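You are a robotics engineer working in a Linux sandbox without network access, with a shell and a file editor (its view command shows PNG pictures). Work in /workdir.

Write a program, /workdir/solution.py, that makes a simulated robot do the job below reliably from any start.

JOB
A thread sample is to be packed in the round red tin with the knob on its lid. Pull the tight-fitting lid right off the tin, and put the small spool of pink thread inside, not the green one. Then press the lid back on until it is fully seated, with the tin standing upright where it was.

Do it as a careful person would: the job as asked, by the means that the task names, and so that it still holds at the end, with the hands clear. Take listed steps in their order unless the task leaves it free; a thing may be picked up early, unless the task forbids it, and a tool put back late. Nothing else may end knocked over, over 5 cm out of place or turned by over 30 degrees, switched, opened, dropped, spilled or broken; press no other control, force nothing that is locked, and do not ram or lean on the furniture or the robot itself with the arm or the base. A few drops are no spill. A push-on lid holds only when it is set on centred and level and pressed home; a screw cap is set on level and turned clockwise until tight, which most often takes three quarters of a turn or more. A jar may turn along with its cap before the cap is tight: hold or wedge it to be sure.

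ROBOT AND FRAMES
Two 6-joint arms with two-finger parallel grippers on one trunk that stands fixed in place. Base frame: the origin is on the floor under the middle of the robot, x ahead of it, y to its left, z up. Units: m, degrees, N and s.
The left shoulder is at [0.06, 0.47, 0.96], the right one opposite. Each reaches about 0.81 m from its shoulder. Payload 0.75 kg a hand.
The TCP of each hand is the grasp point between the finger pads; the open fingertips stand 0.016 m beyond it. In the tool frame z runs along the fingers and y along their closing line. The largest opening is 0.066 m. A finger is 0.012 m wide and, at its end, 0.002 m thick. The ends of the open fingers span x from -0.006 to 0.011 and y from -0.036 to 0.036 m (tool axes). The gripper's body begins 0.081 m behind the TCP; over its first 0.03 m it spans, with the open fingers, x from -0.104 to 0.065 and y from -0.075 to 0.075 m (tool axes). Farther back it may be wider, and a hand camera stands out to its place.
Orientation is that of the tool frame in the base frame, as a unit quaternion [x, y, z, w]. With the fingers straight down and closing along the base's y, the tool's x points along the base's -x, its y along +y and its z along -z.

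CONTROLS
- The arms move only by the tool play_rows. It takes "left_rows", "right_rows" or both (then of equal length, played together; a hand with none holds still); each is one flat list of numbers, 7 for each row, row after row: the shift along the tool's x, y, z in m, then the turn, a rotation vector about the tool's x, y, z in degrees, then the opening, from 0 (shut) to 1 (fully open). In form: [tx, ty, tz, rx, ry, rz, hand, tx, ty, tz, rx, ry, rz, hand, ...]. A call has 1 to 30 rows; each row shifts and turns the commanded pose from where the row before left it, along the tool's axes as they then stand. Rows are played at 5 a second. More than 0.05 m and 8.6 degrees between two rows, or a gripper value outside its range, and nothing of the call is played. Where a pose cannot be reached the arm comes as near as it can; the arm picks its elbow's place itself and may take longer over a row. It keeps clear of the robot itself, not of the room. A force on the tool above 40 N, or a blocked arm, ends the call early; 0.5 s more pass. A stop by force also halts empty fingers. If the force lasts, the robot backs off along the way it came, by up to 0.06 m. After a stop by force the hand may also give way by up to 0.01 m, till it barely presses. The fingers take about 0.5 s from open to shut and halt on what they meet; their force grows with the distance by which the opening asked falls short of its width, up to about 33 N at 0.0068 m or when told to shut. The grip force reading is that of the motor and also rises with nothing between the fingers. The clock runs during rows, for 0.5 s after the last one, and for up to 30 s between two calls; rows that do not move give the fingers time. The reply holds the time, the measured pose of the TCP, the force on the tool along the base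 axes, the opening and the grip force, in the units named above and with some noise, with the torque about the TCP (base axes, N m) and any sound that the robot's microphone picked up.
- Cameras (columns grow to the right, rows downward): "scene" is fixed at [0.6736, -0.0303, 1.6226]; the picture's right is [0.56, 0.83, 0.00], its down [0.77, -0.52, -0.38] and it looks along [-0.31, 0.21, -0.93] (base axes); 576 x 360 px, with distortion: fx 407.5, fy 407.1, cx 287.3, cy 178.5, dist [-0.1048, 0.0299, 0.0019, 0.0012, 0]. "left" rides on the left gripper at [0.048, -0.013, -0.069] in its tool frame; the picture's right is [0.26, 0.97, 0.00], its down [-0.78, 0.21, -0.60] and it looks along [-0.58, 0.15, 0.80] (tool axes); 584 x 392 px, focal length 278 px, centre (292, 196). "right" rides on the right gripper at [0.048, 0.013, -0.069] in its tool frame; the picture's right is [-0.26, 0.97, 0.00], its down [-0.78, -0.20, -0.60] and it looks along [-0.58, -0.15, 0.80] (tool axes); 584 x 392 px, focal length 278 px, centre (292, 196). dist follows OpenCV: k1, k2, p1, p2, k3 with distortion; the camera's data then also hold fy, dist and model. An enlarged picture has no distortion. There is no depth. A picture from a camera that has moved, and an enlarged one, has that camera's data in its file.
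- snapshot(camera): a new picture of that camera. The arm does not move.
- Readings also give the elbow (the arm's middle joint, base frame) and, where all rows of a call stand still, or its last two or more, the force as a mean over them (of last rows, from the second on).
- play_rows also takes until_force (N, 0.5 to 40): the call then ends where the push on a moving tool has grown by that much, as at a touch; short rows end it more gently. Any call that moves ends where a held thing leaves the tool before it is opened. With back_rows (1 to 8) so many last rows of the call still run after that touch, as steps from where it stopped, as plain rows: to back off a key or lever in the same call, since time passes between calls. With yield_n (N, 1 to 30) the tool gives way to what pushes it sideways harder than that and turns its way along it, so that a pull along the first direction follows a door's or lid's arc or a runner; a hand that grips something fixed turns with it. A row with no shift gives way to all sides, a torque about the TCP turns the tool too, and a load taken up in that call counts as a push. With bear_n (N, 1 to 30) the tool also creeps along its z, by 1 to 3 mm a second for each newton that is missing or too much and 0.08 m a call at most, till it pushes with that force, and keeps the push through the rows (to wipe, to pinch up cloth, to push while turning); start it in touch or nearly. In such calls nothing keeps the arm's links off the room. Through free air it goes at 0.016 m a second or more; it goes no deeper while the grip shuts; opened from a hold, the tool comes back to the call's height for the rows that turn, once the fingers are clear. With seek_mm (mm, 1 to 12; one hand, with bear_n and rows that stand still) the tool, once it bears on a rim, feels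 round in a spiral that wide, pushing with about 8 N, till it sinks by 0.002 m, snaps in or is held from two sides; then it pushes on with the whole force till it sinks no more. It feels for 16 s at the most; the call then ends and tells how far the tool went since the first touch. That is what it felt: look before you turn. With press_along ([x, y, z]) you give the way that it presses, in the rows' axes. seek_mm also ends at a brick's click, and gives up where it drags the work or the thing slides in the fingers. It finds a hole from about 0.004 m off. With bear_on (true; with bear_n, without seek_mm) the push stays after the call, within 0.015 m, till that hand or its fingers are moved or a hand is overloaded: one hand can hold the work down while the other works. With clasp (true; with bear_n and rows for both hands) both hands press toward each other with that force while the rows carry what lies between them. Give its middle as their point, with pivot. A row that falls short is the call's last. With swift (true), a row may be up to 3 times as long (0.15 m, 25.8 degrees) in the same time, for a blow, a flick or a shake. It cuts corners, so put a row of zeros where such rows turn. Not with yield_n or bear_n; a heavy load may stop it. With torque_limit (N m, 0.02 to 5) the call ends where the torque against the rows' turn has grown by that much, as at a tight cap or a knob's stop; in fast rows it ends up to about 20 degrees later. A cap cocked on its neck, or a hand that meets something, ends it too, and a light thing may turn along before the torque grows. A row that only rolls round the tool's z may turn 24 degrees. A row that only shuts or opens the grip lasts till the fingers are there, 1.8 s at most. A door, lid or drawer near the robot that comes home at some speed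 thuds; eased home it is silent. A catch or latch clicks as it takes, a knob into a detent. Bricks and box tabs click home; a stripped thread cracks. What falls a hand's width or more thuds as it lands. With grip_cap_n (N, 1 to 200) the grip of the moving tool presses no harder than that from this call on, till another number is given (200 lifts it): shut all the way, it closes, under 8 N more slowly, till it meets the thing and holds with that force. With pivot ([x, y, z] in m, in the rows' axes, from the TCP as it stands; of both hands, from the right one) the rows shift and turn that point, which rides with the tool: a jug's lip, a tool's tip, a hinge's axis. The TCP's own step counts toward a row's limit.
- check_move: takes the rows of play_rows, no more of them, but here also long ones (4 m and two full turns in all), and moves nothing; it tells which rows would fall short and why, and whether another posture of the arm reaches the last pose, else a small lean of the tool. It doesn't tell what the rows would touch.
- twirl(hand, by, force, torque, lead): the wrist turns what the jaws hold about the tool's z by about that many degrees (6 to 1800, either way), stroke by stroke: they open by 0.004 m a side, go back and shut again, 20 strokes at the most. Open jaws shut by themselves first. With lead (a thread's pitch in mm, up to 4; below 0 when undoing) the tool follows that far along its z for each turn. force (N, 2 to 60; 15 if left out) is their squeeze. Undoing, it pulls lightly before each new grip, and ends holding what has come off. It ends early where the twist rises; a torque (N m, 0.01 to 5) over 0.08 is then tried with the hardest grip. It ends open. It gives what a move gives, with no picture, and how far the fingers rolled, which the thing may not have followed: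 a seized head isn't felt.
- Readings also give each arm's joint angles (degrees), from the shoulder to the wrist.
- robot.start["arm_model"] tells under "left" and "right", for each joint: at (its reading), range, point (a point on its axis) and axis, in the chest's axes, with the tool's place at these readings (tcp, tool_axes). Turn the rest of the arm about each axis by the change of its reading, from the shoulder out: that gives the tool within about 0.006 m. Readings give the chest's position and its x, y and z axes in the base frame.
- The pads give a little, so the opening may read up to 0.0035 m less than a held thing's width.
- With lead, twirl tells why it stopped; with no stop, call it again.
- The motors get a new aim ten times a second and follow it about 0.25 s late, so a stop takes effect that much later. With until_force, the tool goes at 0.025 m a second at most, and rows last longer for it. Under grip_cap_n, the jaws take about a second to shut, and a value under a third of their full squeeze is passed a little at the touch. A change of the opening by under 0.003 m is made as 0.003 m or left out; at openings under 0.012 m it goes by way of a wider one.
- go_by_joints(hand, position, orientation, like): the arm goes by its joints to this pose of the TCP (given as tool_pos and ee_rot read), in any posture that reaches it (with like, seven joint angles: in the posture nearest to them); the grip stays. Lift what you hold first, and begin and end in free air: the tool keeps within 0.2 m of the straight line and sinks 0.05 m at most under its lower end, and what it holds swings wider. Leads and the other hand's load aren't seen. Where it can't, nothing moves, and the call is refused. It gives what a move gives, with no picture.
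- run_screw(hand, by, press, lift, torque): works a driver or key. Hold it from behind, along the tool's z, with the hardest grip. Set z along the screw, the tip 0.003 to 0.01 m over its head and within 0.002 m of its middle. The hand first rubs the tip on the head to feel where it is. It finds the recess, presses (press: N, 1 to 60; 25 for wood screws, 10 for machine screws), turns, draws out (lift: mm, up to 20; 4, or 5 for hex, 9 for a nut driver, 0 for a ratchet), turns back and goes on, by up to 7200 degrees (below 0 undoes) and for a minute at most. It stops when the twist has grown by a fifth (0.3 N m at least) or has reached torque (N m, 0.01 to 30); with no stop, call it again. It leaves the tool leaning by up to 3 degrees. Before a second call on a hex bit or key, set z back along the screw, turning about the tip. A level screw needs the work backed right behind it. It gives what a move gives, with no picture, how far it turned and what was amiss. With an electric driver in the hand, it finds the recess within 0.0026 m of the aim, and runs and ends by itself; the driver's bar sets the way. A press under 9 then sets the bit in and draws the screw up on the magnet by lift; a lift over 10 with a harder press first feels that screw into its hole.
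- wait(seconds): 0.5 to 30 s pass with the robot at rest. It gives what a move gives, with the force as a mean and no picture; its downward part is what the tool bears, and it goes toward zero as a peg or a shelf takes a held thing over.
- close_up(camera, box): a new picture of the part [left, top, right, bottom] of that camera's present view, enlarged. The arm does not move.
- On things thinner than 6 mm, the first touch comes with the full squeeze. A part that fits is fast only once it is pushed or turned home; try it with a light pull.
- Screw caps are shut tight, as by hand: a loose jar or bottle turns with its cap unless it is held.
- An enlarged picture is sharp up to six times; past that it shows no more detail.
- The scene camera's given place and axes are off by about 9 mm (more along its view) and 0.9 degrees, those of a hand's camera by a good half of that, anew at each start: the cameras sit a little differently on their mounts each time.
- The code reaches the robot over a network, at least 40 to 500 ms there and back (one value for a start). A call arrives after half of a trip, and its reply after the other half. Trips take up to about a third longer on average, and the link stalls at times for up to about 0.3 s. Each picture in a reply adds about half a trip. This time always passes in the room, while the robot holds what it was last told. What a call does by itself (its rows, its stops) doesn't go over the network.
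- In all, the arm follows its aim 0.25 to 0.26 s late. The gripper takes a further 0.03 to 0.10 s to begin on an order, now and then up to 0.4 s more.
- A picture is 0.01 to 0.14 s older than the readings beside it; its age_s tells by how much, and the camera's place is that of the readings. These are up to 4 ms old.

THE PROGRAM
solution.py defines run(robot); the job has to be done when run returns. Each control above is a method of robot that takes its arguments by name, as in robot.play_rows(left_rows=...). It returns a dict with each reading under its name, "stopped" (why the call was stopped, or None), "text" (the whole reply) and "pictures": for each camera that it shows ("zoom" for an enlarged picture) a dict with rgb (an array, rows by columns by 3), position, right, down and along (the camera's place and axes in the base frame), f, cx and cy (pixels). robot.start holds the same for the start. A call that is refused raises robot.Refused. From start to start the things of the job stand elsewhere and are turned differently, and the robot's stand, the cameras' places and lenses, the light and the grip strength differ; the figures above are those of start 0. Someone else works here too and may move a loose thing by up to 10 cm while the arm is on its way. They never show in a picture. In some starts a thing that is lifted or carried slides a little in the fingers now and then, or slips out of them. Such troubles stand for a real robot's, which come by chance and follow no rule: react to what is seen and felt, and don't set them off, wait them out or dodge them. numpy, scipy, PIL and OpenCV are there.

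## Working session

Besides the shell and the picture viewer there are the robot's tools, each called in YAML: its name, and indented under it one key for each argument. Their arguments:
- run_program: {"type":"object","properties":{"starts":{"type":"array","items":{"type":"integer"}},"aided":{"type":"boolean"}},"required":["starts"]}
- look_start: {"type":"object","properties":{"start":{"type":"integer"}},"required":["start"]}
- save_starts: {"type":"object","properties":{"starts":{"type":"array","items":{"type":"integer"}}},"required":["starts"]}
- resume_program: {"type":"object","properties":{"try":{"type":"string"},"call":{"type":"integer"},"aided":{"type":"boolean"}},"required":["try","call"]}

Start 0 reads:
t: 0.0
left_tool_pos: [0.386, 0.3457, 1.0632]
left_ee_rot: [0.001, 1.0, 0.002, -0.004]
left_wrist_force: [0.7, -0.1, -0.2]
left_ft_torque: [-0.02, 0.03, 0.01]
left_gripper_width: 0.0659
left_finger_force: 0.1
left_joint angles: [20.9, -1.7, 0.0, 91.4, 0.0, 90.8, 20.7]
left_elbow: [0.1081, 0.452, 1.2621]
right_tool_pos: [0.3443, -0.0833, 1.0348]
right_ee_rot: [0.0, 1.0, -0.005, -0.004]
right_wrist_force: [0.5, -0.1, -0.1]
right_ft_torque: [0.01, 0.0, 0.0]
right_gripper_width: 0.0659
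right_finger_force: 0.0
right_joint angles: [53.7, 25.8, 0.0, 58.4, 0.0, 96.6, 53.6]
right_elbow: [0.169, -0.3221, 1.204]
chest position: [-0.0, -0.0, 0.96]
chest axes: [[1.0, -0.0002, 0.0], [0.0002, 1.0, 0.0], [0.0, 0.0, 1.0]]
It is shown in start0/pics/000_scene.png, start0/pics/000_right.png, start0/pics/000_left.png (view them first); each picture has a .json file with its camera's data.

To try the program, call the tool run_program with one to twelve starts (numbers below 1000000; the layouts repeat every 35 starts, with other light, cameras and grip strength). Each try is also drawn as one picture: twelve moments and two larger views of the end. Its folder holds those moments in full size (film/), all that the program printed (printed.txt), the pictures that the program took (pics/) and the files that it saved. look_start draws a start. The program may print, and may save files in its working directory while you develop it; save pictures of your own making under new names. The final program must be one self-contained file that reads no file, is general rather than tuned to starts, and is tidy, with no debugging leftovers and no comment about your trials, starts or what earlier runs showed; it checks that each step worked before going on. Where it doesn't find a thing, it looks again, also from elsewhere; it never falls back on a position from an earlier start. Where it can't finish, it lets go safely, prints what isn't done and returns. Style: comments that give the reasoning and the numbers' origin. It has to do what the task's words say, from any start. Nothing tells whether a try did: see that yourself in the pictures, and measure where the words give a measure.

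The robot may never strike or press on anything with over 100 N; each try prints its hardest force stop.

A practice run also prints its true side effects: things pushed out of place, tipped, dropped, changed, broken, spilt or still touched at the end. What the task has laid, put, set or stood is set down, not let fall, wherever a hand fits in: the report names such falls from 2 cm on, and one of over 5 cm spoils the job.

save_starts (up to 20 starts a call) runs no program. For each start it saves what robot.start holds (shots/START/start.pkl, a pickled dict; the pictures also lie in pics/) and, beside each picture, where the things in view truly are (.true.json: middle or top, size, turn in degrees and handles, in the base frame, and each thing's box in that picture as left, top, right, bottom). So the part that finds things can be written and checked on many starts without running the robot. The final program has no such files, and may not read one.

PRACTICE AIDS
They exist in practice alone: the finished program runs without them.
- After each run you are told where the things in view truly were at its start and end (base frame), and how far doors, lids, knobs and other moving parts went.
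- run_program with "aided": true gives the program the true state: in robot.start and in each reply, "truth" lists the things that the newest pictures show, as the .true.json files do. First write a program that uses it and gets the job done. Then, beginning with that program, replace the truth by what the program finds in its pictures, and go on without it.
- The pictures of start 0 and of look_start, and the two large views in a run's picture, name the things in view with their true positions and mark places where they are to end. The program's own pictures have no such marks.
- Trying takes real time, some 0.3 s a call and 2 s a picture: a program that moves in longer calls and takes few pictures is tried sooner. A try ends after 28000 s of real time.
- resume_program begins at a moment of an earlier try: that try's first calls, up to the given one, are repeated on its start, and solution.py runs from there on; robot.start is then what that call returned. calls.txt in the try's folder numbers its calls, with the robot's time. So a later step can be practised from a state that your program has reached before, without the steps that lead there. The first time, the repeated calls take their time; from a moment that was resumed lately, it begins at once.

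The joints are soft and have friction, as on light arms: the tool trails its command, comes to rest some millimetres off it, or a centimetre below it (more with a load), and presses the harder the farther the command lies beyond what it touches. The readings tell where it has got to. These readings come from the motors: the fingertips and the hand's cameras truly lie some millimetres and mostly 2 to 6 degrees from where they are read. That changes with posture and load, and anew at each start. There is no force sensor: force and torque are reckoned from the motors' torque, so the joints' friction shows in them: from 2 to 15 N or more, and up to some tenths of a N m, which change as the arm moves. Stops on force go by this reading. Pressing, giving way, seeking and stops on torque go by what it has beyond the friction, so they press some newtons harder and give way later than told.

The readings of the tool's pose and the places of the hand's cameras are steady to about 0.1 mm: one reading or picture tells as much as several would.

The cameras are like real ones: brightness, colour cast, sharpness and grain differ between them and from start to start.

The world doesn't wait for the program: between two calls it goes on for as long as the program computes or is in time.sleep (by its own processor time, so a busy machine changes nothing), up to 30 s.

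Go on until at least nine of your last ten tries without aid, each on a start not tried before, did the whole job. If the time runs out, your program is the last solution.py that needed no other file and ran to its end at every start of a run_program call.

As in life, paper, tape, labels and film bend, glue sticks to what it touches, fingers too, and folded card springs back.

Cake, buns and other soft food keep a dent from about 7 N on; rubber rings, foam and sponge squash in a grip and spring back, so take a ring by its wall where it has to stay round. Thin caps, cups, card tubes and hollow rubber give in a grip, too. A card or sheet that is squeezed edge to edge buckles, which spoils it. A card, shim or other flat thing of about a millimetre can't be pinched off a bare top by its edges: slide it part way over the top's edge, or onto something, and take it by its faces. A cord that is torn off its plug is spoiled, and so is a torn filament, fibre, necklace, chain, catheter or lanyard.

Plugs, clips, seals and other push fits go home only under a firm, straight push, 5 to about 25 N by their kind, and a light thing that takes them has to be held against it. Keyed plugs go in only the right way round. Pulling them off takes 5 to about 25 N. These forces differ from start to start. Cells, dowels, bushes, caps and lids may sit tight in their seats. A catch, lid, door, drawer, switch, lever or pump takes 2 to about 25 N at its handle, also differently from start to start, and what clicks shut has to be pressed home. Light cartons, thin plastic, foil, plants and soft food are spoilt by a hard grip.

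```bash
cd /workdir; ls -laR . | head -50; for f in start0/pics/*.json; do echo $f; cat $f; echo; done; nproc; python3 -V; pip list 2>/dev/null | head -50
```

```text
.:
total 16
drwxr-xr-x  4 agent agent 4096 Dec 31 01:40 .
drwxr-xr-x 22 root  root  4096 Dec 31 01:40 ..
drwxr-xr-x  2 agent agent 4096 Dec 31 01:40 pics
drwxr-xr-x  3 agent agent 4096 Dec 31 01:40 start0

./pics:
total 8
drwxr-xr-x 2 agent agent 4096 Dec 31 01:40 .
drwxr-xr-x 4 agent agent 4096 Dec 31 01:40 ..

./start0:
total 12
drwxr-xr-x 3 agent agent 4096 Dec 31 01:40 .
drwxr-xr-x 4 agent agent 4096 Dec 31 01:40 ..
drwxr-xr-x 2 agent agent 4096 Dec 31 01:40 pics

./start0/pics:
total 908
drwxr-xr-x 2 agent agent   4096 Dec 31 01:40 .
drwxr-xr-x 3 agent agent   4096 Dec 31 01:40 ..
-rw-r--r-- 1 agent agent    197 Jan  1  1970 000_left.json
-rw-r--r-- 1 agent agent 336012 Jan  1  1970 000_left.png
-rw-r--r-- 1 agent agent    197 Jan  1  1970 000_right.json
-rw-r--r-- 1 agent agent 294506 Jan  1  1970 000_right.png
-rw-r--r-- 1 agent agent    276 Jan  1  1970 000_scene.json
-rw-r--r-- 1 agent agent 273858 Jan  1  1970 000_scene.png
start0/pics/000_left.json
{"position": [0.3381, 0.333, 1.1334], "right": [-0.2555, 0.9668, 0.0054], "down": [0.7808, 0.2029, 0.5909], "along": [0.5701, 0.1552, -0.8068], "f": 278.0, "cx": 292.0, "cy": 196.0, "age_s": 0.095}
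start0/pics/000_right.json
{"position": [0.2969, -0.07, 1.1042], "right": [0.2546, 0.967, -0.0123], "down": [0.7797, -0.1978, 0.5941], "along": [0.572, -0.1608, -0.8043], "f": 278.0, "cx": 292.0, "cy": 196.0, "age_s": 0.096}
start0/pics/000_scene.json
{"position": [0.6736, -0.0303, 1.6226], "right": [0.5614, 0.8275, 0.0], "down": [0.7659, -0.5196, -0.3788], "along": [-0.3134, 0.2126, -0.9255], "f": 407.5, "cx": 287.3, "cy": 178.5, "fy": 407.1, "dist": [-0.1048, 0.0299, 0.0019, 0.0012, 0], "model": "radial", "age_s": 0.113}
2
Python 3.13.15
```

View /workdir/start0/pics/000_scene.png

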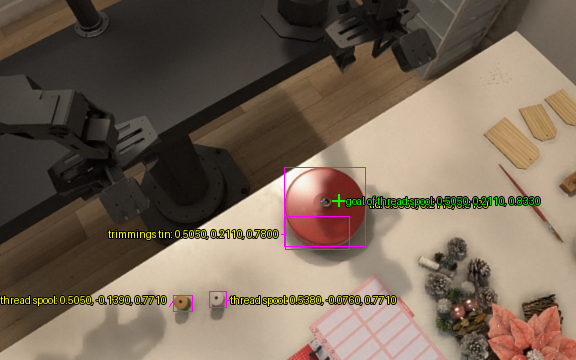

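View /workdir/start0/pics/000_right.png

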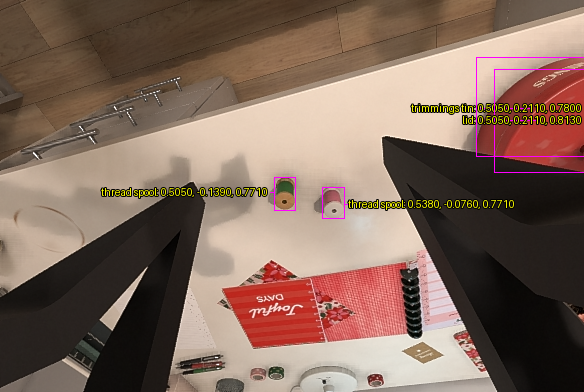

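View /workdir/start0/pics/000_left.png

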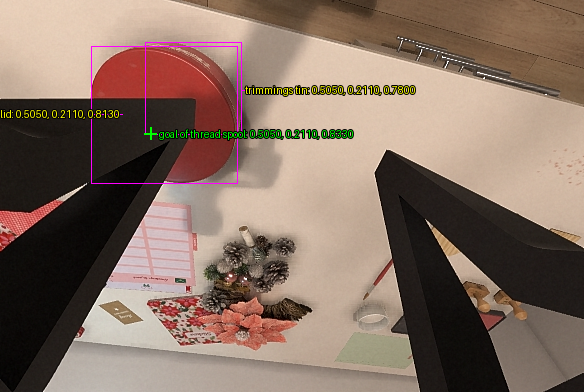

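save_starts:
  starts: [0,1,2,3,4,5,6,7,8,9,10,11,12,13,14,15,16,17,18,19]

```text
shots/0: start.pkl, pics/000_scene.true.json, pics/000_right.true.json, pics/000_left.true.json
shots/1: start.pkl, pics/000_scene.true.json, pics/000_right.true.json, pics/000_left.true.json
shots/2: start.pkl, pics/000_scene.true.json, pics/000_right.true.json, pics/000_left.true.json
shots/3: start.pkl, pics/000_scene.true.json, pics/000_right.true.json, pics/000_left.true.json
shots/4: start.pkl, pics/000_scene.true.json, pics/000_right.true.json, pics/000_left.true.json
shots/5: start.pkl, pics/000_scene.true.json, pics/000_right.true.json, pics/000_left.true.json
shots/6: start.pkl, pics/000_scene.true.json, pics/000_right.true.json, pics/000_left.true.json
shots/7: start.pkl, pics/000_scene.true.json, pics/000_right.true.json, pics/000_left.true.json
shots/8: start.pkl, pics/000_scene.true.json, pics/000_right.true.json, pics/000_left.true.json
shots/9: start.pkl, pics/000_scene.true.json, pics/000_right.true.json, pics/000_left.true.json
shots/10: start.pkl, pics/000_scene.true.json, pics/000_right.true.json, pics/000_left.true.json
shots/11: start.pkl, pics/000_scene.true.json, pics/000_right.true.json, pics/000_left.true.json
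shots/12: start.pkl, pics/000_scene.true.json, pics/000_right.true.json, pics/000_left.true.json
shots/13: start.pkl, pics/000_scene.true.json, pics/000_right.true.json, pics/000_left.true.json
shots/14: start.pkl, pics/000_scene.true.json, pics/000_right.true.json, pics/000_left.true.json
shots/15: start.pkl, pics/000_scene.true.json, pics/000_right.true.json, pics/000_left.true.json
shots/16: start.pkl, pics/000_scene.true.json, pics/000_right.true.json, pics/000_left.true.json
shots/17: start.pkl, pics/000_scene.true.json, pics/000_right.true.json, pics/000_left.true.json
shots/18: start.pkl, pics/000_scene.true.json, pics/000_right.true.json, pics/000_left.true.json
shots/19: start.pkl, pics/000_scene.true.json, pics/000_right.true.json, pics/000_left.true.json
```

```bash
cd /workdir; ls shots/0 shots/0/pics; cat shots/0/pics/*.true.json; python3 -c "
import pickle,pprint
d=pickle.load(open('shots/0/start.pkl','rb'))
for k,v in d.items():
    if k=='pictures':
        for c,p in v.items():
            print(c,{a:(b if a!='rgb' else b.shape) for a,b in p.items()})
    else: print(k, v)
"
```

```text
shots/0:
pics
start.pkl

shots/0/pics:
000_left.json
000_left.png
000_left.true.json
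000_right.json
000_right.png
000_right.true.json
000_scene.json
000_scene.png
000_scene.true.json
{"time_s": 0.0, "things": [{"name": "trimmings tin", "centre": [0.505, 0.211, 0.78], "size": [0.166, 0.166, 0.06], "yaw": -90.0, "tilt": 0, "foot_top_z": [0.75, 0.81], "box": [145, 42, 241, 134]}, {"name": "thread spool", "centre": [0.538, -0.076, 0.771], "size": [0.028, 0.028, 0.043], "yaw": 6.0, "tilt": 0, "foot_top_z": [0.75, 0.793]}, {"name": "lid", "centre": [0.505, 0.211, 0.813], "size": [0.172, 0.172, 0.034], "yaw": -90.0, "tilt": 0, "foot_top_z": [0.796, 0.83], "handles": [[0.505, 0.211, 0.825]], "box": [91, 46, 237, 183]}, {"name": "thread spool", "centre": [0.505, -0.139, 0.771], "size": [0.028, 0.028, 0.043], "yaw": -90.0, "tilt": 0, "foot_top_z": [0.75, 0.793]}]}{"time_s": 0.0, "things": [{"name": "trimmings tin", "centre": [0.505, 0.211, 0.78], "size": [0.166, 0.166, 0.06], "yaw": -90.0, "tilt": 0, "foot_top_z": [0.75, 0.81], "box": [476, 57, 584, 156]}, {"name": "thread spool", "centre": [0.538, -0.076, 0.771], "size": [0.028, 0.028, 0.043], "yaw": 6.0, "tilt": 0, "foot_top_z": [0.75, 0.793], "box": [322, 187, 344, 218]}, {"name": "lid", "centre": [0.505, 0.211, 0.813], "size": [0.172, 0.172, 0.034], "yaw": -90.0, "tilt": 0, "foot_top_z": [0.796, 0.83], "handles": [[0.505, 0.211, 0.825]], "box": [494, 69, 584, 172]}, {"name": "thread spool", "centre": [0.505, -0.139, 0.771], "size": [0.028, 0.028, 0.043], "yaw": -90.0, "tilt": 0, "foot_top_z": [0.75, 0.793], "box": [274, 177, 295, 210]}]}{"time_s": 0.0, "things": [{"name": "trimmings tin", "centre": [0.505, 0.211, 0.78], "size": [0.166, 0.166, 0.06], "yaw": -90.0, "tilt": 0, "foot_top_z": [0.75, 0.81], "box": [285, 216, 349, 249]}, {"name": "thread spool", "centre": [0.538, -0.076, 0.771], "size": [0.028, 0.028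, 0.043], "yaw": 6.0, "tilt": 0, "foot_top_z": [0.75, 0.793], "box": [209, 291, 226, 307]}, {"name": "lid", "centre": [0.505, 0.211, 0.813], "size": [0.172, 0.172, 0.034], "yaw": -90.0, "tilt": 0, "foot_top_z": [0.796, 0.83], "handles": [[0.505, 0.211, 0.825]], "box": [284, 167, 365, 246]}, {"name": "thread spool", "centre": [0.505, -0.139, 0.771], "size": [0.028, 0.028, 0.043], "yaw": -90.0, "tilt": 0, "foot_top_z": [0.75, 0.793], "box": [173, 295, 192, 311]}]}stopped None
text t: 0.0
left_tool_pos: [0.386, 0.3457, 1.0632]
left_ee_rot: [0.001, 1.0, 0.002, -0.004]
left_wrist_force: [0.7, -0.1, -0.2]
left_ft_torque: [-0.02, 0.03, 0.01]
left_gripper_width: 0.0659
left_finger_force: 0.1
left_joint angles: [20.9, -1.7, 0.0, 91.4, 0.0, 90.8, 20.7]
left_elbow: [0.1081, 0.452, 1.2621]
right_tool_pos: [0.3443, -0.0833, 1.0348]
right_ee_rot: [0.0, 1.0, -0.005, -0.004]
right_wrist_force: [0.5, -0.1, -0.1]
right_ft_torque: [0.01, 0.0, 0.0]
right_gripper_width: 0.0659
right_finger_force: 0.0
right_joint angles: [53.7, 25.8, 0.0, 58.4, 0.0, 96.6, 53.6]
right_elbow: [0.169, -0.3221, 1.204]
chest position: [-0.0, -0.0, 0.96]
chest axes: [[1.0, -0.0002, 0.0], [0.0002, 1.0, 0.0], [0.0, 0.0, 1.0]]
t 0.0
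left_tool_pos [0.386, 0.3457, 1.0632]
left_ee_rot [0.001, 1.0, 0.002, -0.004]
left_wrist_force [0.7, -0.1, -0.2]
left_ft_torque [-0.02, 0.03, 0.01]
left_gripper_width 0.0659
left_finger_force 0.1
left_joint angles [20.9, -1.7, 0.0, 91.4, 0.0, 90.8, 20.7]
left_elbow [0.1081, 0.452, 1.2621]
right_tool_pos [0.3443, -0.0833, 1.0348]
right_ee_rot [0.0, 1.0, -0.005, -0.004]
right_wrist_force [0.5, -0.1, -0.1]
right_ft_torque [0.01, 0.0, 0.0]
right_gripper_width 0.0659
right_finger_force 0.0
right_joint angles [53.7, 25.8, 0.0, 58.4, 0.0, 96.6, 53.6]
right_elbow [0.169, -0.3221, 1.204]
chest position [-0.0, -0.0, 0.96]
chest axes [[1.0, -0.0002, 0.0], [0.0002, 1.0, 0.0], [0.0, 0.0, 1.0]]
scene {'position': array([ 0.6736, -0.0303,  1.6226]), 'right': array([0.5614, 0.8275, 0.    ]), 'down': array([ 0.7659, -0.5196, -0.3788]), 'along': array([-0.3134,  0.2126, -0.9255]), 'f': 407.5, 'cx': 287.3, 'cy': 178.5, 'fy': 407.1, 'dist': array([-0.1048,  0.0299,  0.0019,  0.0012,  0.    ]), 'model': 'radial', 'age_s': 0.113, 'rgb': (360, 576, 3)}
right {'position': array([ 0.2969, -0.07  ,  1.1042]), 'right': array([ 0.2546,  0.967 , -0.0123]), 'down': array([ 0.7797, -0.1978,  0.5941]), 'along': array([ 0.572 , -0.1608, -0.8043]), 'f': 278.0, 'cx': 292.0, 'cy': 196.0, 'age_s': 0.096, 'rgb': (392, 584, 3)}
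left {'position': array([0.3381, 0.333 , 1.1334]), 'right': array([-0.2555,  0.9668,  0.0054]), 'down': array([0.7808, 0.2029, 0.5909]), 'along': array([ 0.5701,  0.1552, -0.8068]), 'f': 278.0, 'cx': 292.0, 'cy': 196.0, 'age_s': 0.095, 'rgb': (392, 584, 3)}
arm_model {'left': {'at': [20.85, -1.66, 0.0, 91.43, 0.04, 90.84, 20.74], 'range': [[-175.0, 175.0], [-104.0, 70.0], [0.0, 0.0], [2.0, 178.0], [-175.0, 175.0], [-105.0, 126.0], [-175.0, 175.0]], 'point': [[0.06, 0.47, -0.0481], [0.06, 0.47, 0.0], [0.06, 0.47, 0.0], [0.1075, 0.4519, 0.3016], [0.2944, 0.3807, 0.3024], [0.3879, 0.3451, 0.3028], [0.3868, 0.3455, 0.1981]], 'axis': [[0.0, 0.0, -1.0], [0.3559, 0.9345, 0.0], [0.0, 0.0, 0.0], [0.3559, 0.9345, 0.0], [-0.9345, 0.3559, -0.004], [0.3559, 0.9345, -0.0007], [0.0102, -0.0031, 0.9999]], 'slides': [False, False, False, False, False, False, False], 'tcp': [0.3859, 0.3457, 0.1031], 'tool_axes': [[-1.0, 0.0011, 0.0094], [0.0012, 1.0, 0.0031], [-0.0094, 0.0031, -1.0]]}, 'right': {'at': [53.68, 25.82, 0.0, 58.36, 0.01, 96.59, 53.59], 'range': [[-175.0, 175.0], [-104.0, 70.0], [0.0, 0.0], [2.0, 178.0], [-175.0, 175.0], [-105.0, 126.0], [-175.0, 175.0]], 'point': [[0.06, -0.47, -0.048], [0.06, -0.47, 0.0], [0.06, -0.47, 0.0], [0.1691, -0.3215, 0.2441], [0.287, -0.1612, 0.2644], [0.3459, -0.081, 0.2745], [0.345, -0.0822, 0.1698]], 'axis': [[0.0, 0.0, 1.0], [-0.8058, 0.5922, 0.0], [0.0, 0.0, 0.0], [-0.8058, 0.5922, 0.0], [0.5892, 0.8016, 0.1014], [-0.8058, 0.5922, 0.0001], [-0.0081, -0.0109, -0.9999]], 'slides': [False, False, False, False, False, False, False], 'tcp': [0.3443, -0.0832, 0.0748], 'tool_axes': [[-1.0, -0.0008, 0.0073], [-0.0009, 0.9999, -0.0108], [-0.0073, -0.0109, -0.9999]]}}
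```

save_starts:
  starts: [20,21,22,23,24,25,26,27,28,29,30,31,32,33,34]

```text
shots/20: start.pkl, pics/000_scene.true.json, pics/000_right.true.json, pics/000_left.true.json
shots/21: start.pkl, pics/000_scene.true.json, pics/000_right.true.json, pics/000_left.true.json
shots/22: start.pkl, pics/000_scene.true.json, pics/000_right.true.json, pics/000_left.true.json
shots/23: start.pkl, pics/000_scene.true.json, pics/000_right.true.json, pics/000_left.true.json
shots/24: start.pkl, pics/000_scene.true.json, pics/000_right.true.json, pics/000_left.true.json
shots/25: start.pkl, pics/000_scene.true.json, pics/000_right.true.json, pics/000_left.true.json
shots/26: start.pkl, pics/000_scene.true.json, pics/000_right.true.json, pics/000_left.true.json
shots/27: start.pkl, pics/000_scene.true.json, pics/000_right.true.json, pics/000_left.true.json
shots/28: start.pkl, pics/000_scene.true.json, pics/000_right.true.json, pics/000_left.true.json
shots/29: start.pkl, pics/000_scene.true.json, pics/000_right.true.json, pics/000_left.true.json
shots/30: start.pkl, pics/000_scene.true.json, pics/000_right.true.json, pics/000_left.true.json
shots/31: start.pkl, pics/000_scene.true.json, pics/000_right.true.json, pics/000_left.true.json
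shots/32: start.pkl, pics/000_scene.true.json, pics/000_right.true.json, pics/000_left.true.json
shots/33: start.pkl, pics/000_scene.true.json, pics/000_right.true.json, pics/000_left.true.json
shots/34: start.pkl, pics/000_scene.true.json, pics/000_right.true.json, pics/000_left.true.json
```

```bash
cd /workdir; cat > summary.py <<'E'
import pickle,json,glob,os,numpy as np
from PIL import Image
S=sorted(int(x) for x in os.listdir('shots'))
for s in S:
    d=pickle.load(open(f'shots/{s}/start.pkl','rb'))
    th={}
    L=[]
    for c in ['scene','left','right']:
        for t in json.load(open(f'shots/{s}/pics/000_{c}.true.json'))['things']:
            k=(t['name'],tuple(t['centre']))
            if k not in th: th[k]=t
    print(s,'L',d['left_tool_pos'],'R',d['right_tool_pos'],'chest',d['chest position'],'cam',d['pictures']['scene']['position'], d['pictures']['scene']['f'])
    for k,t in th.items(): print('    ',t['name'],t['centre'],t['size'],t['foot_top_z'],t.get('handles',''))
E
python3 summary.py
```

```text
0 L [0.386, 0.3457, 1.0632] R [0.3443, -0.0833, 1.0348] chest [-0.0, -0.0, 0.96] cam [ 0.6736 -0.0303  1.6226] 407.5
     trimmings tin [0.505, 0.211, 0.78] [0.166, 0.166, 0.06] [0.75, 0.81] 
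     thread spool [0.538, -0.076, 0.771] [0.028, 0.028, 0.043] [0.75, 0.793] 
     lid [0.505, 0.211, 0.813] [0.172, 0.172, 0.034] [0.796, 0.83] [[0.505, 0.211, 0.825]]
     thread spool [0.505, -0.139, 0.771] [0.028, 0.028, 0.043] [0.75, 0.793] 
1 L [0.4222, 0.4246, 1.0651] R [0.2862, -0.0482, 1.0686] chest [0.0, -0.0001, 0.9599] cam [0.6314 0.2288 1.6923] 441.3
     trimmings tin [0.455, 0.209, 0.78] [0.166, 0.166, 0.06] [0.75, 0.81] 
     thread spool [0.381, -0.095, 0.771] [0.028, 0.028, 0.043] [0.75, 0.793] 
     lid [0.455, 0.209, 0.813] [0.172, 0.172, 0.034] [0.796, 0.83] [[0.455, 0.209, 0.825]]
     thread spool [0.455, -0.141, 0.771] [0.028, 0.028, 0.043] [0.75, 0.793] 
     birch stick [0.676, 0.382, 0.757] [0.043, 0.017, 0.014] [0.75, 0.764] 
     frosted pine cone [0.687, 0.457, 0.765] [0.044, 0.044, 0.031] [0.75, 0.781] 
     frosted cone pick [0.695, 0.412, 0.773] [0.044, 0.053, 0.046] [0.75, 0.796] 
     birch stick [0.713, 0.402, 0.756] [0.03, 0.015, 0.013] [0.75, 0.763] 
     frosted pine cone [0.723, 0.366, 0.77] [0.053, 0.057, 0.04] [0.75, 0.79] 
     frosted pine cone [0.747, 0.453, 0.774] [0.054, 0.054, 0.047] [0.75, 0.797] 
2 L [0.335, 0.1143, 1.0163] R [0.3062, -0.1781, 1.1215] chest [-0.0, 0.0001, 0.9598] cam [0.1481 0.021  1.6369] 441.3
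     trimmings tin [0.405, 0.012, 0.78] [0.166, 0.166, 0.06] [0.75, 0.81] 
     thread spool [0.318, -0.141, 0.771] [0.028, 0.028, 0.043] [0.75, 0.793] 
     lid [0.405, 0.012, 0.813] [0.172, 0.172, 0.034] [0.796, 0.83] [[0.405, 0.012, 0.825]]
     thread spool [0.405, -0.338, 0.771] [0.028, 0.028, 0.043] [0.75, 0.793] 
     birch stick [0.626, 0.282, 0.757] [0.043, 0.017, 0.014] [0.75, 0.764] Traceback (most recent call last):
  File "/workdir/summary.py", line 13, in <module>
    for k,t in th.items(): print('    ',t['name'],t['centre'],t['size'],t['foot_top_z'],t.get('handles',''))
                                                              ~^^^^^^^^
KeyError: 'size'
```

```bash
cd /workdir; cat > summary.py <<'E'
import pickle,json,glob,os,numpy as np
from PIL import Image
S=sorted(int(x) for x in os.listdir('shots'))
for s in S:
    d=pickle.load(open(f'shots/{s}/start.pkl','rb'))
    th={}
    L=[]
    for c in ['scene','left','right']:
        for t in json.load(open(f'shots/{s}/pics/000_{c}.true.json'))['things']:
            k=(t['name'],tuple(t.get('centre',t.get('top',[]))))
            if k not in th: th[k]=t
    print(s,'L',d['left_tool_pos'],'R',d['right_tool_pos'],'cam',d['pictures']['scene']['position'], d['pictures']['scene']['f'])
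    print('    ',[(t['name'][-5:],t['centre'],t['size'][0],t['size'][2]) for k,t in th.items() if t['name'] in('trimmings tin','thread spool')])
    o=set(t['name'] for t in th.values())-{'trimmings tin','thread spool','lid'}
    print('    ',o)
for c in ['scene','left','right']:
  for j in range(0,len(S),12):
    ims=[Image.open(f'shots/{s}/pics/000_{c}.png') for s in S[j:j+12]]
    w,h=ims[0].size
    M=Image.new('RGB',(w*3,h*4))
    for i,im in enumerate(ims): M.paste(im,((i%3)*w,(i//3)*h))
    M.save(f'pics/m_{c}_{j}.png')
E
python3 summary.py
```

```text
0 L [0.386, 0.3457, 1.0632] R [0.3443, -0.0833, 1.0348] cam [ 0.6736 -0.0303  1.6226] 407.5
     [('s tin', [0.505, 0.211, 0.78], 0.166, 0.06), ('spool', [0.538, -0.076, 0.771], 0.028, 0.043), ('spool', [0.505, -0.139, 0.771], 0.028, 0.043)]
     set()
1 L [0.4222, 0.4246, 1.0651] R [0.2862, -0.0482, 1.0686] cam [0.6314 0.2288 1.6923] 441.3
     [('s tin', [0.455, 0.209, 0.78], 0.166, 0.06), ('spool', [0.381, -0.095, 0.771], 0.028, 0.043), ('spool', [0.455, -0.141, 0.771], 0.028, 0.043)]
     {'birch stick', 'frosted cone pick', 'frosted pine cone'}
2 L [0.335, 0.1143, 1.0163] R [0.3062, -0.1781, 1.1215] cam [0.1481 0.021  1.6369] 441.3
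     [('s tin', [0.405, 0.012, 0.78], 0.166, 0.06), ('spool', [0.318, -0.141, 0.771], 0.028, 0.043), ('spool', [0.405, -0.338, 0.771], 0.028, 0.043)]
     {'birch stick', 'frosted cone pick', 'frosted pine cone', 'card list page', 'cards divider'}
3 L [0.3079, 0.4192, 1.0957] R [0.354, -0.004, 0.9941] cam [0.2017 0.326  1.6437] 441.3
     [('s tin', [0.505, 0.266, 0.78], 0.166, 0.06), ('spool', [0.414, 0.125, 0.771], 0.028, 0.043), ('spool', [0.505, -0.084, 0.771], 0.028, 0.043)]
     set()
4 L [0.4234, 0.2797, 1.018] R [0.3392, -0.1034, 1.0394] cam [0.5944 0.0341 1.5919] 436.2
     [('s tin', [0.455, 0.127, 0.78], 0.166, 0.06), ('spool', [0.43, -0.01, 0.771], 0.028, 0.043), ('spool', [0.455, -0.223, 0.771], 0.028, 0.043)]
     {'mini bauble', 'wool pompom', 'birch stick', 'frosted cone pick', 'frosted pine cone', 'pine sprig'}
5 L [0.3167, 0.159, 1.0266] R [0.3069, -0.1775, 1.1112] cam [0.0877 0.0176 1.5947] 441.3
     [('s tin', [0.455, 0.045, 0.78], 0.166, 0.06), ('spool', [0.439, -0.182, 0.771], 0.028, 0.043), ('spool', [0.455, -0.305, 0.771], 0.028, 0.043)]
     set()
6 L [0.3261, 0.1391, 0.9954] R [0.3256, -0.1383, 0.9961] cam [ 0.5971 -0.0644  1.6673] 391.1
     [('s tin', [0.455, 0.064, 0.78], 0.166, 0.06), ('spool', [0.575, -0.161, 0.771], 0.028, 0.043), ('spool', [0.455, -0.286, 0.771], 0.028, 0.043)]
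     set()
7 L [0.3973, 0.4117, 1.1025] R [0.2891, 0.0187, 0.9943] cam [0.3665 0.1883 1.7034] 441.3
     [('s tin', [0.405, 0.265, 0.78], 0.166, 0.06), ('spool', [0.461, -0.034, 0.771], 0.028, 0.043), ('spool', [0.405, -0.085, 0.771], 0.028, 0.043)]
     {'birch stick', 'frosted cone pick', 'frosted pine cone'}
8 L [0.2852, 0.0525, 1.0667] R [0.3561, -0.2191, 1.0449] cam [ 0.5435 -0.2392  1.628 ] 399.5
     [('s tin', [0.455, -0.056, 0.78], 0.166, 0.06), ('spool', [0.524, -0.208, 0.771], 0.028, 0.043), ('spool', [0.455, -0.406, 0.771], 0.028, 0.043)]
     set()
9 L [0.3539, -0.0018, 0.9931] R [0.4285, -0.4006, 1.0347] cam [ 0.5961 -0.2128  1.6263] 441.3
     [('s tin', [0.405, -0.1, 0.78], 0.166, 0.06), ('spool', [0.429, -0.285, 0.771], 0.028, 0.043), ('spool', [0.405, -0.45, 0.771], 0.028, 0.043)]
     {'budget divider', 'striped divider', 'unpunched recipe page', 'floral sheet', 'card list page', 'cards divider', 'disc planner', 'mug'}
10 L [0.2779, 0.084, 1.0758] R [0.3313, -0.1244, 1.0561] cam [ 0.4772 -0.0546  1.6807] 382.6
     [('s tin', [0.455, 0.041, 0.78], 0.166, 0.06), ('spool', [0.559, -0.168, 0.771], 0.028, 0.043), ('spool', [0.455, -0.309, 0.771], 0.028, 0.043)]
     set()
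11 L [0.3421, 0.3289, 1.0406] R [0.3537, -0.0082, 0.9937] cam [0.5511 0.1036 1.6474] 441.3
     [('s tin', [0.455, 0.238, 0.78], 0.166, 0.06), ('spool', [0.503, -0.044, 0.771], 0.028, 0.043), ('spool', [0.455, -0.112, 0.771], 0.028, 0.043)]
     {'birch stick'}
12 L [0.3285, 0.1329, 0.9967] R [0.3329, -0.121, 1.0539] cam [0.5601 0.0346 1.6118] 406.6
     [('s tin', [0.455, 0.037, 0.78], 0.166, 0.06), ('spool', [0.374, -0.087, 0.771], 0.028, 0.043), ('spool', [0.455, -0.313, 0.771], 0.028, 0.043)]
     set()
13 L [0.3064, 0.1775, 1.1055] R [0.276, -0.0881, 1.0569] cam [ 0.3009 -0.0203  1.647 ] 441.3
     [('s tin', [0.455, 0.086, 0.78], 0.166, 0.06), ('spool', [0.51, -0.06, 0.771], 0.028, 0.043), ('spool', [0.455, -0.264, 0.771], 0.028, 0.043)]
     set()
14 L [0.3013, 0.1867, 1.1155] R [0.3245, -0.1418, 1.0214] cam [ 0.3093 -0.2202  1.6729] 441.3
     [('s tin', [0.455, 0.101, 0.78], 0.166, 0.06), ('spool', [0.538, -0.192, 0.771], 0.028, 0.043), ('spool', [0.455, -0.249, 0.771], 0.028, 0.043)]
     set()
15 L [0.4181, 0.2361, 1.0173] R [0.3721, -0.1919, 1.0286] cam [-0.1155  0.019   1.9441] 441.3
     [('s tin', [0.405, 0.069, 0.78], 0.166, 0.06), ('spool', [0.341, -0.163, 0.771], 0.028, 0.043), ('spool', [0.405, -0.281, 0.771], 0.028, 0.043)]
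     {'wool pompom', 'birch stick', 'frosted cone pick', 'frosted pine cone', 'card list page', 'cards divider', 'pine sprig'}
16 L [0.3154, 0.162, 1.0733] R [0.3351, -0.1132, 1.0209] cam [ 0.4601 -0.089   1.6344] 441.3
     [('s tin', [0.505, 0.088, 0.78], 0.166, 0.06), ('spool', [0.477, -0.138, 0.771], 0.028, 0.043), ('spool', [0.505, -0.262, 0.771], 0.028, 0.043)]
     set()
17 L [0.3459, 0.2362, 1.084] R [0.3432, -0.0865, 0.9944] cam [ 5.814e-01 -5.000e-04  1.683e+00] 422.6
     [('s tin', [0.455, 0.159, 0.78], 0.166, 0.06), ('spool', [0.552, -0.145, 0.771], 0.028, 0.043), ('spool', [0.455, -0.191, 0.771], 0.028, 0.043)]
     set()
18 L [0.352, 0.0386, 0.9934] R [0.3894, -0.3371, 1.1041] cam [ 0.21   -0.1268  1.6017] 441.3
     [('s tin', [0.505, -0.112, 0.78], 0.166, 0.06), ('spool', [0.473, -0.237, 0.771], 0.028, 0.043), ('spool', [0.505, -0.462, 0.771], 0.028, 0.043)]
     set()
19 L [0.3681, 0.4324, 1.1035] R [0.2885, 0.0261, 0.9935] cam [0.6618 0.1725 1.6789] 441.3
     [('s tin', [0.455, 0.265, 0.78], 0.166, 0.06), ('spool', [0.39, -0.044, 0.771], 0.028, 0.043), ('spool', [0.455, -0.085, 0.771], 0.028, 0.043)]
     set()
20 L [0.338, 0.1064, 1.0364] R [0.3119, -0.1684, 1.0767] cam [ 0.498  -0.117   1.6372] 422.2
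     [('s tin', [0.455, 0.061, 0.78], 0.166, 0.06), ('spool', [0.428, -0.211, 0.771], 0.028, 0.043), ('spool', [0.455, -0.289, 0.771], 0.028, 0.043)]
     set()
21 L [0.2848, 0.0562, 1.0657] R [0.3741, -0.3096, 1.07] cam [ 0.11   -0.0209  1.5933] 441.3
     [('s tin', [0.455, -0.076, 0.78], 0.166, 0.06), ('spool', [0.439, -0.289, 0.771], 0.028, 0.043), ('spool', [0.455, -0.426, 0.771], 0.028, 0.043)]
     set()
22 L [0.2884, 0.3716, 1.0972] R [0.2886, 0.0243, 0.993] cam [0.657  0.25   1.6693] 410.4
     [('s tin', [0.505, 0.335, 0.78], 0.166, 0.06), ('spool', [0.433, 0.023, 0.771], 0.028, 0.043), ('spool', [0.505, -0.015, 0.771], 0.028, 0.043)]
     set()
23 L [0.3778, 0.1796, 0.9958] R [0.3122, -0.1682, 1.0888] cam [0.5491 0.0054 1.6332] 400.9
     [('s tin', [0.455, 0.046, 0.78], 0.166, 0.06), ('spool', [0.371, -0.187, 0.771], 0.028, 0.043), ('spool', [0.455, -0.304, 0.771], 0.028, 0.043)]
     {'card list page', 'cards divider', 'birch stick'}
24 L [0.3111, 0.4069, 1.0787] R [0.3543, -0.0081, 0.9937] cam [0.3321 0.3463 1.638 ] 441.3
     [('s tin', [0.455, 0.259, 0.78], 0.166, 0.06), ('spool', [0.491, 0.057, 0.771], 0.028, 0.043), ('spool', [0.455, -0.091, 0.771], 0.028, 0.043)]
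     set()
25 L [0.3971, 0.2568, 1.0482] R [0.2827, -0.0646, 1.073] cam [0.5426 0.1695 1.6461] 407.9
     [('s tin', [0.455, 0.142, 0.78], 0.166, 0.06), ('spool', [0.376, -0.084, 0.771], 0.028, 0.043), ('spool', [0.455, -0.208, 0.771], 0.028, 0.043)]
     {'birch stick', 'frosted cone pick', 'frosted pine cone'}
26 L [0.3483, 0.0644, 0.994] R [0.3701, -0.1954, 1.0285] cam [ 0.0434 -0.193   1.6036] 402.7
     [('s tin', [0.405, 0.007, 0.78], 0.166, 0.06), ('spool', [0.365, -0.284, 0.771], 0.028, 0.043), ('spool', [0.405, -0.343, 0.771], 0.028, 0.043)]
     {'card list page', 'cards divider', 'birch stick', 'floral sheet'}
27 L [0.393, 0.4005, 1.1007] R [0.2901, -0.0, 1.0464] cam [0.183  0.1251 1.6584] 393.9
     [('s tin', [0.505, 0.197, 0.78], 0.166, 0.06), ('spool', [0.442, 0.047, 0.771], 0.028, 0.043), ('spool', [0.505, -0.153, 0.771], 0.028, 0.043)]
     set()
28 L [0.354, 0.2233, 1.0678] R [0.3524, -0.0351, 0.9944] cam [ 0.2806 -0.0367  1.6237] 441.3
     [('s tin', [0.45, 0.15, 0.78], 0.166, 0.06), ('spool', [0.534, 0.036, 0.771], 0.028, 0.043), ('spool', [0.45, -0.2, 0.771], 0.028, 0.043)]
     {'birch stick', 'planner back cover', 'floral sheet'}
29 L [0.4036, 0.2794, 1.0516] R [0.3438, -0.0847, 0.9945] cam [0.2713 0.0975 1.6017] 436.5
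     [('s tin', [0.505, 0.148, 0.78], 0.166, 0.06), ('spool', [0.496, 0.027, 0.771], 0.028, 0.043), ('spool', [0.505, -0.202, 0.771], 0.028, 0.043)]
     {'birch stick', 'frosted cone pick', 'frosted pine cone'}
30 L [0.3038, 0.2876, 1.0953] R [0.353, -0.026, 0.9942] cam [0.6204 0.0726 1.6241] 441.3
     [('s tin', [0.505, 0.245, 0.78], 0.166, 0.06), ('spool', [0.454, 0.06, 0.771], 0.028, 0.043), ('spool', [0.505, -0.105, 0.771], 0.028, 0.043)]
     set()
31 L [0.4002, 0.3854, 1.1145] R [0.3529, -0.0246, 0.9941] cam [0.236  0.0917 1.6273] 441.3
     [('s tin', [0.455, 0.238, 0.78], 0.166, 0.06), ('spool', [0.523, 0.114, 0.771], 0.028, 0.043), ('spool', [0.455, -0.112, 0.771], 0.028, 0.043)]
     set()
32 L [0.3862, 0.3875, 1.0783] R [0.3534, -0.019, 0.994] cam [0.0947 0.2442 1.6711] 441.3
     [('s tin', [0.455, 0.208, 0.78], 0.166, 0.06), ('spool', [0.38, -0.023, 0.771], 0.028, 0.043), ('spool', [0.455, -0.142, 0.771], 0.028, 0.043)]
     {'birch stick', 'frosted cone pick', 'frosted pine cone'}
33 L [0.3488, 0.2317, 1.0376] R [0.2874, -0.0381, 1.066] cam [0.6628 0.1322 1.651 ] 441.3
     [('s tin', [0.505, 0.188, 0.78], 0.166, 0.06), ('spool', [0.608, -0.066, 0.771], 0.028, 0.043), ('spool', [0.505, -0.162, 0.771], 0.028, 0.043)]
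     set()
34 L [0.3448, 0.434, 1.0736] R [0.3541, -0.0007, 0.9963] cam [0.1599 0.2895 1.6833] 441.3
     [('s tin', [0.455, 0.238, 0.78], 0.166, 0.06), ('spool', [0.347, 0.104, 0.771], 0.028, 0.043), ('spool', [0.455, -0.112, 0.771], 0.028, 0.043)]
     set()
```

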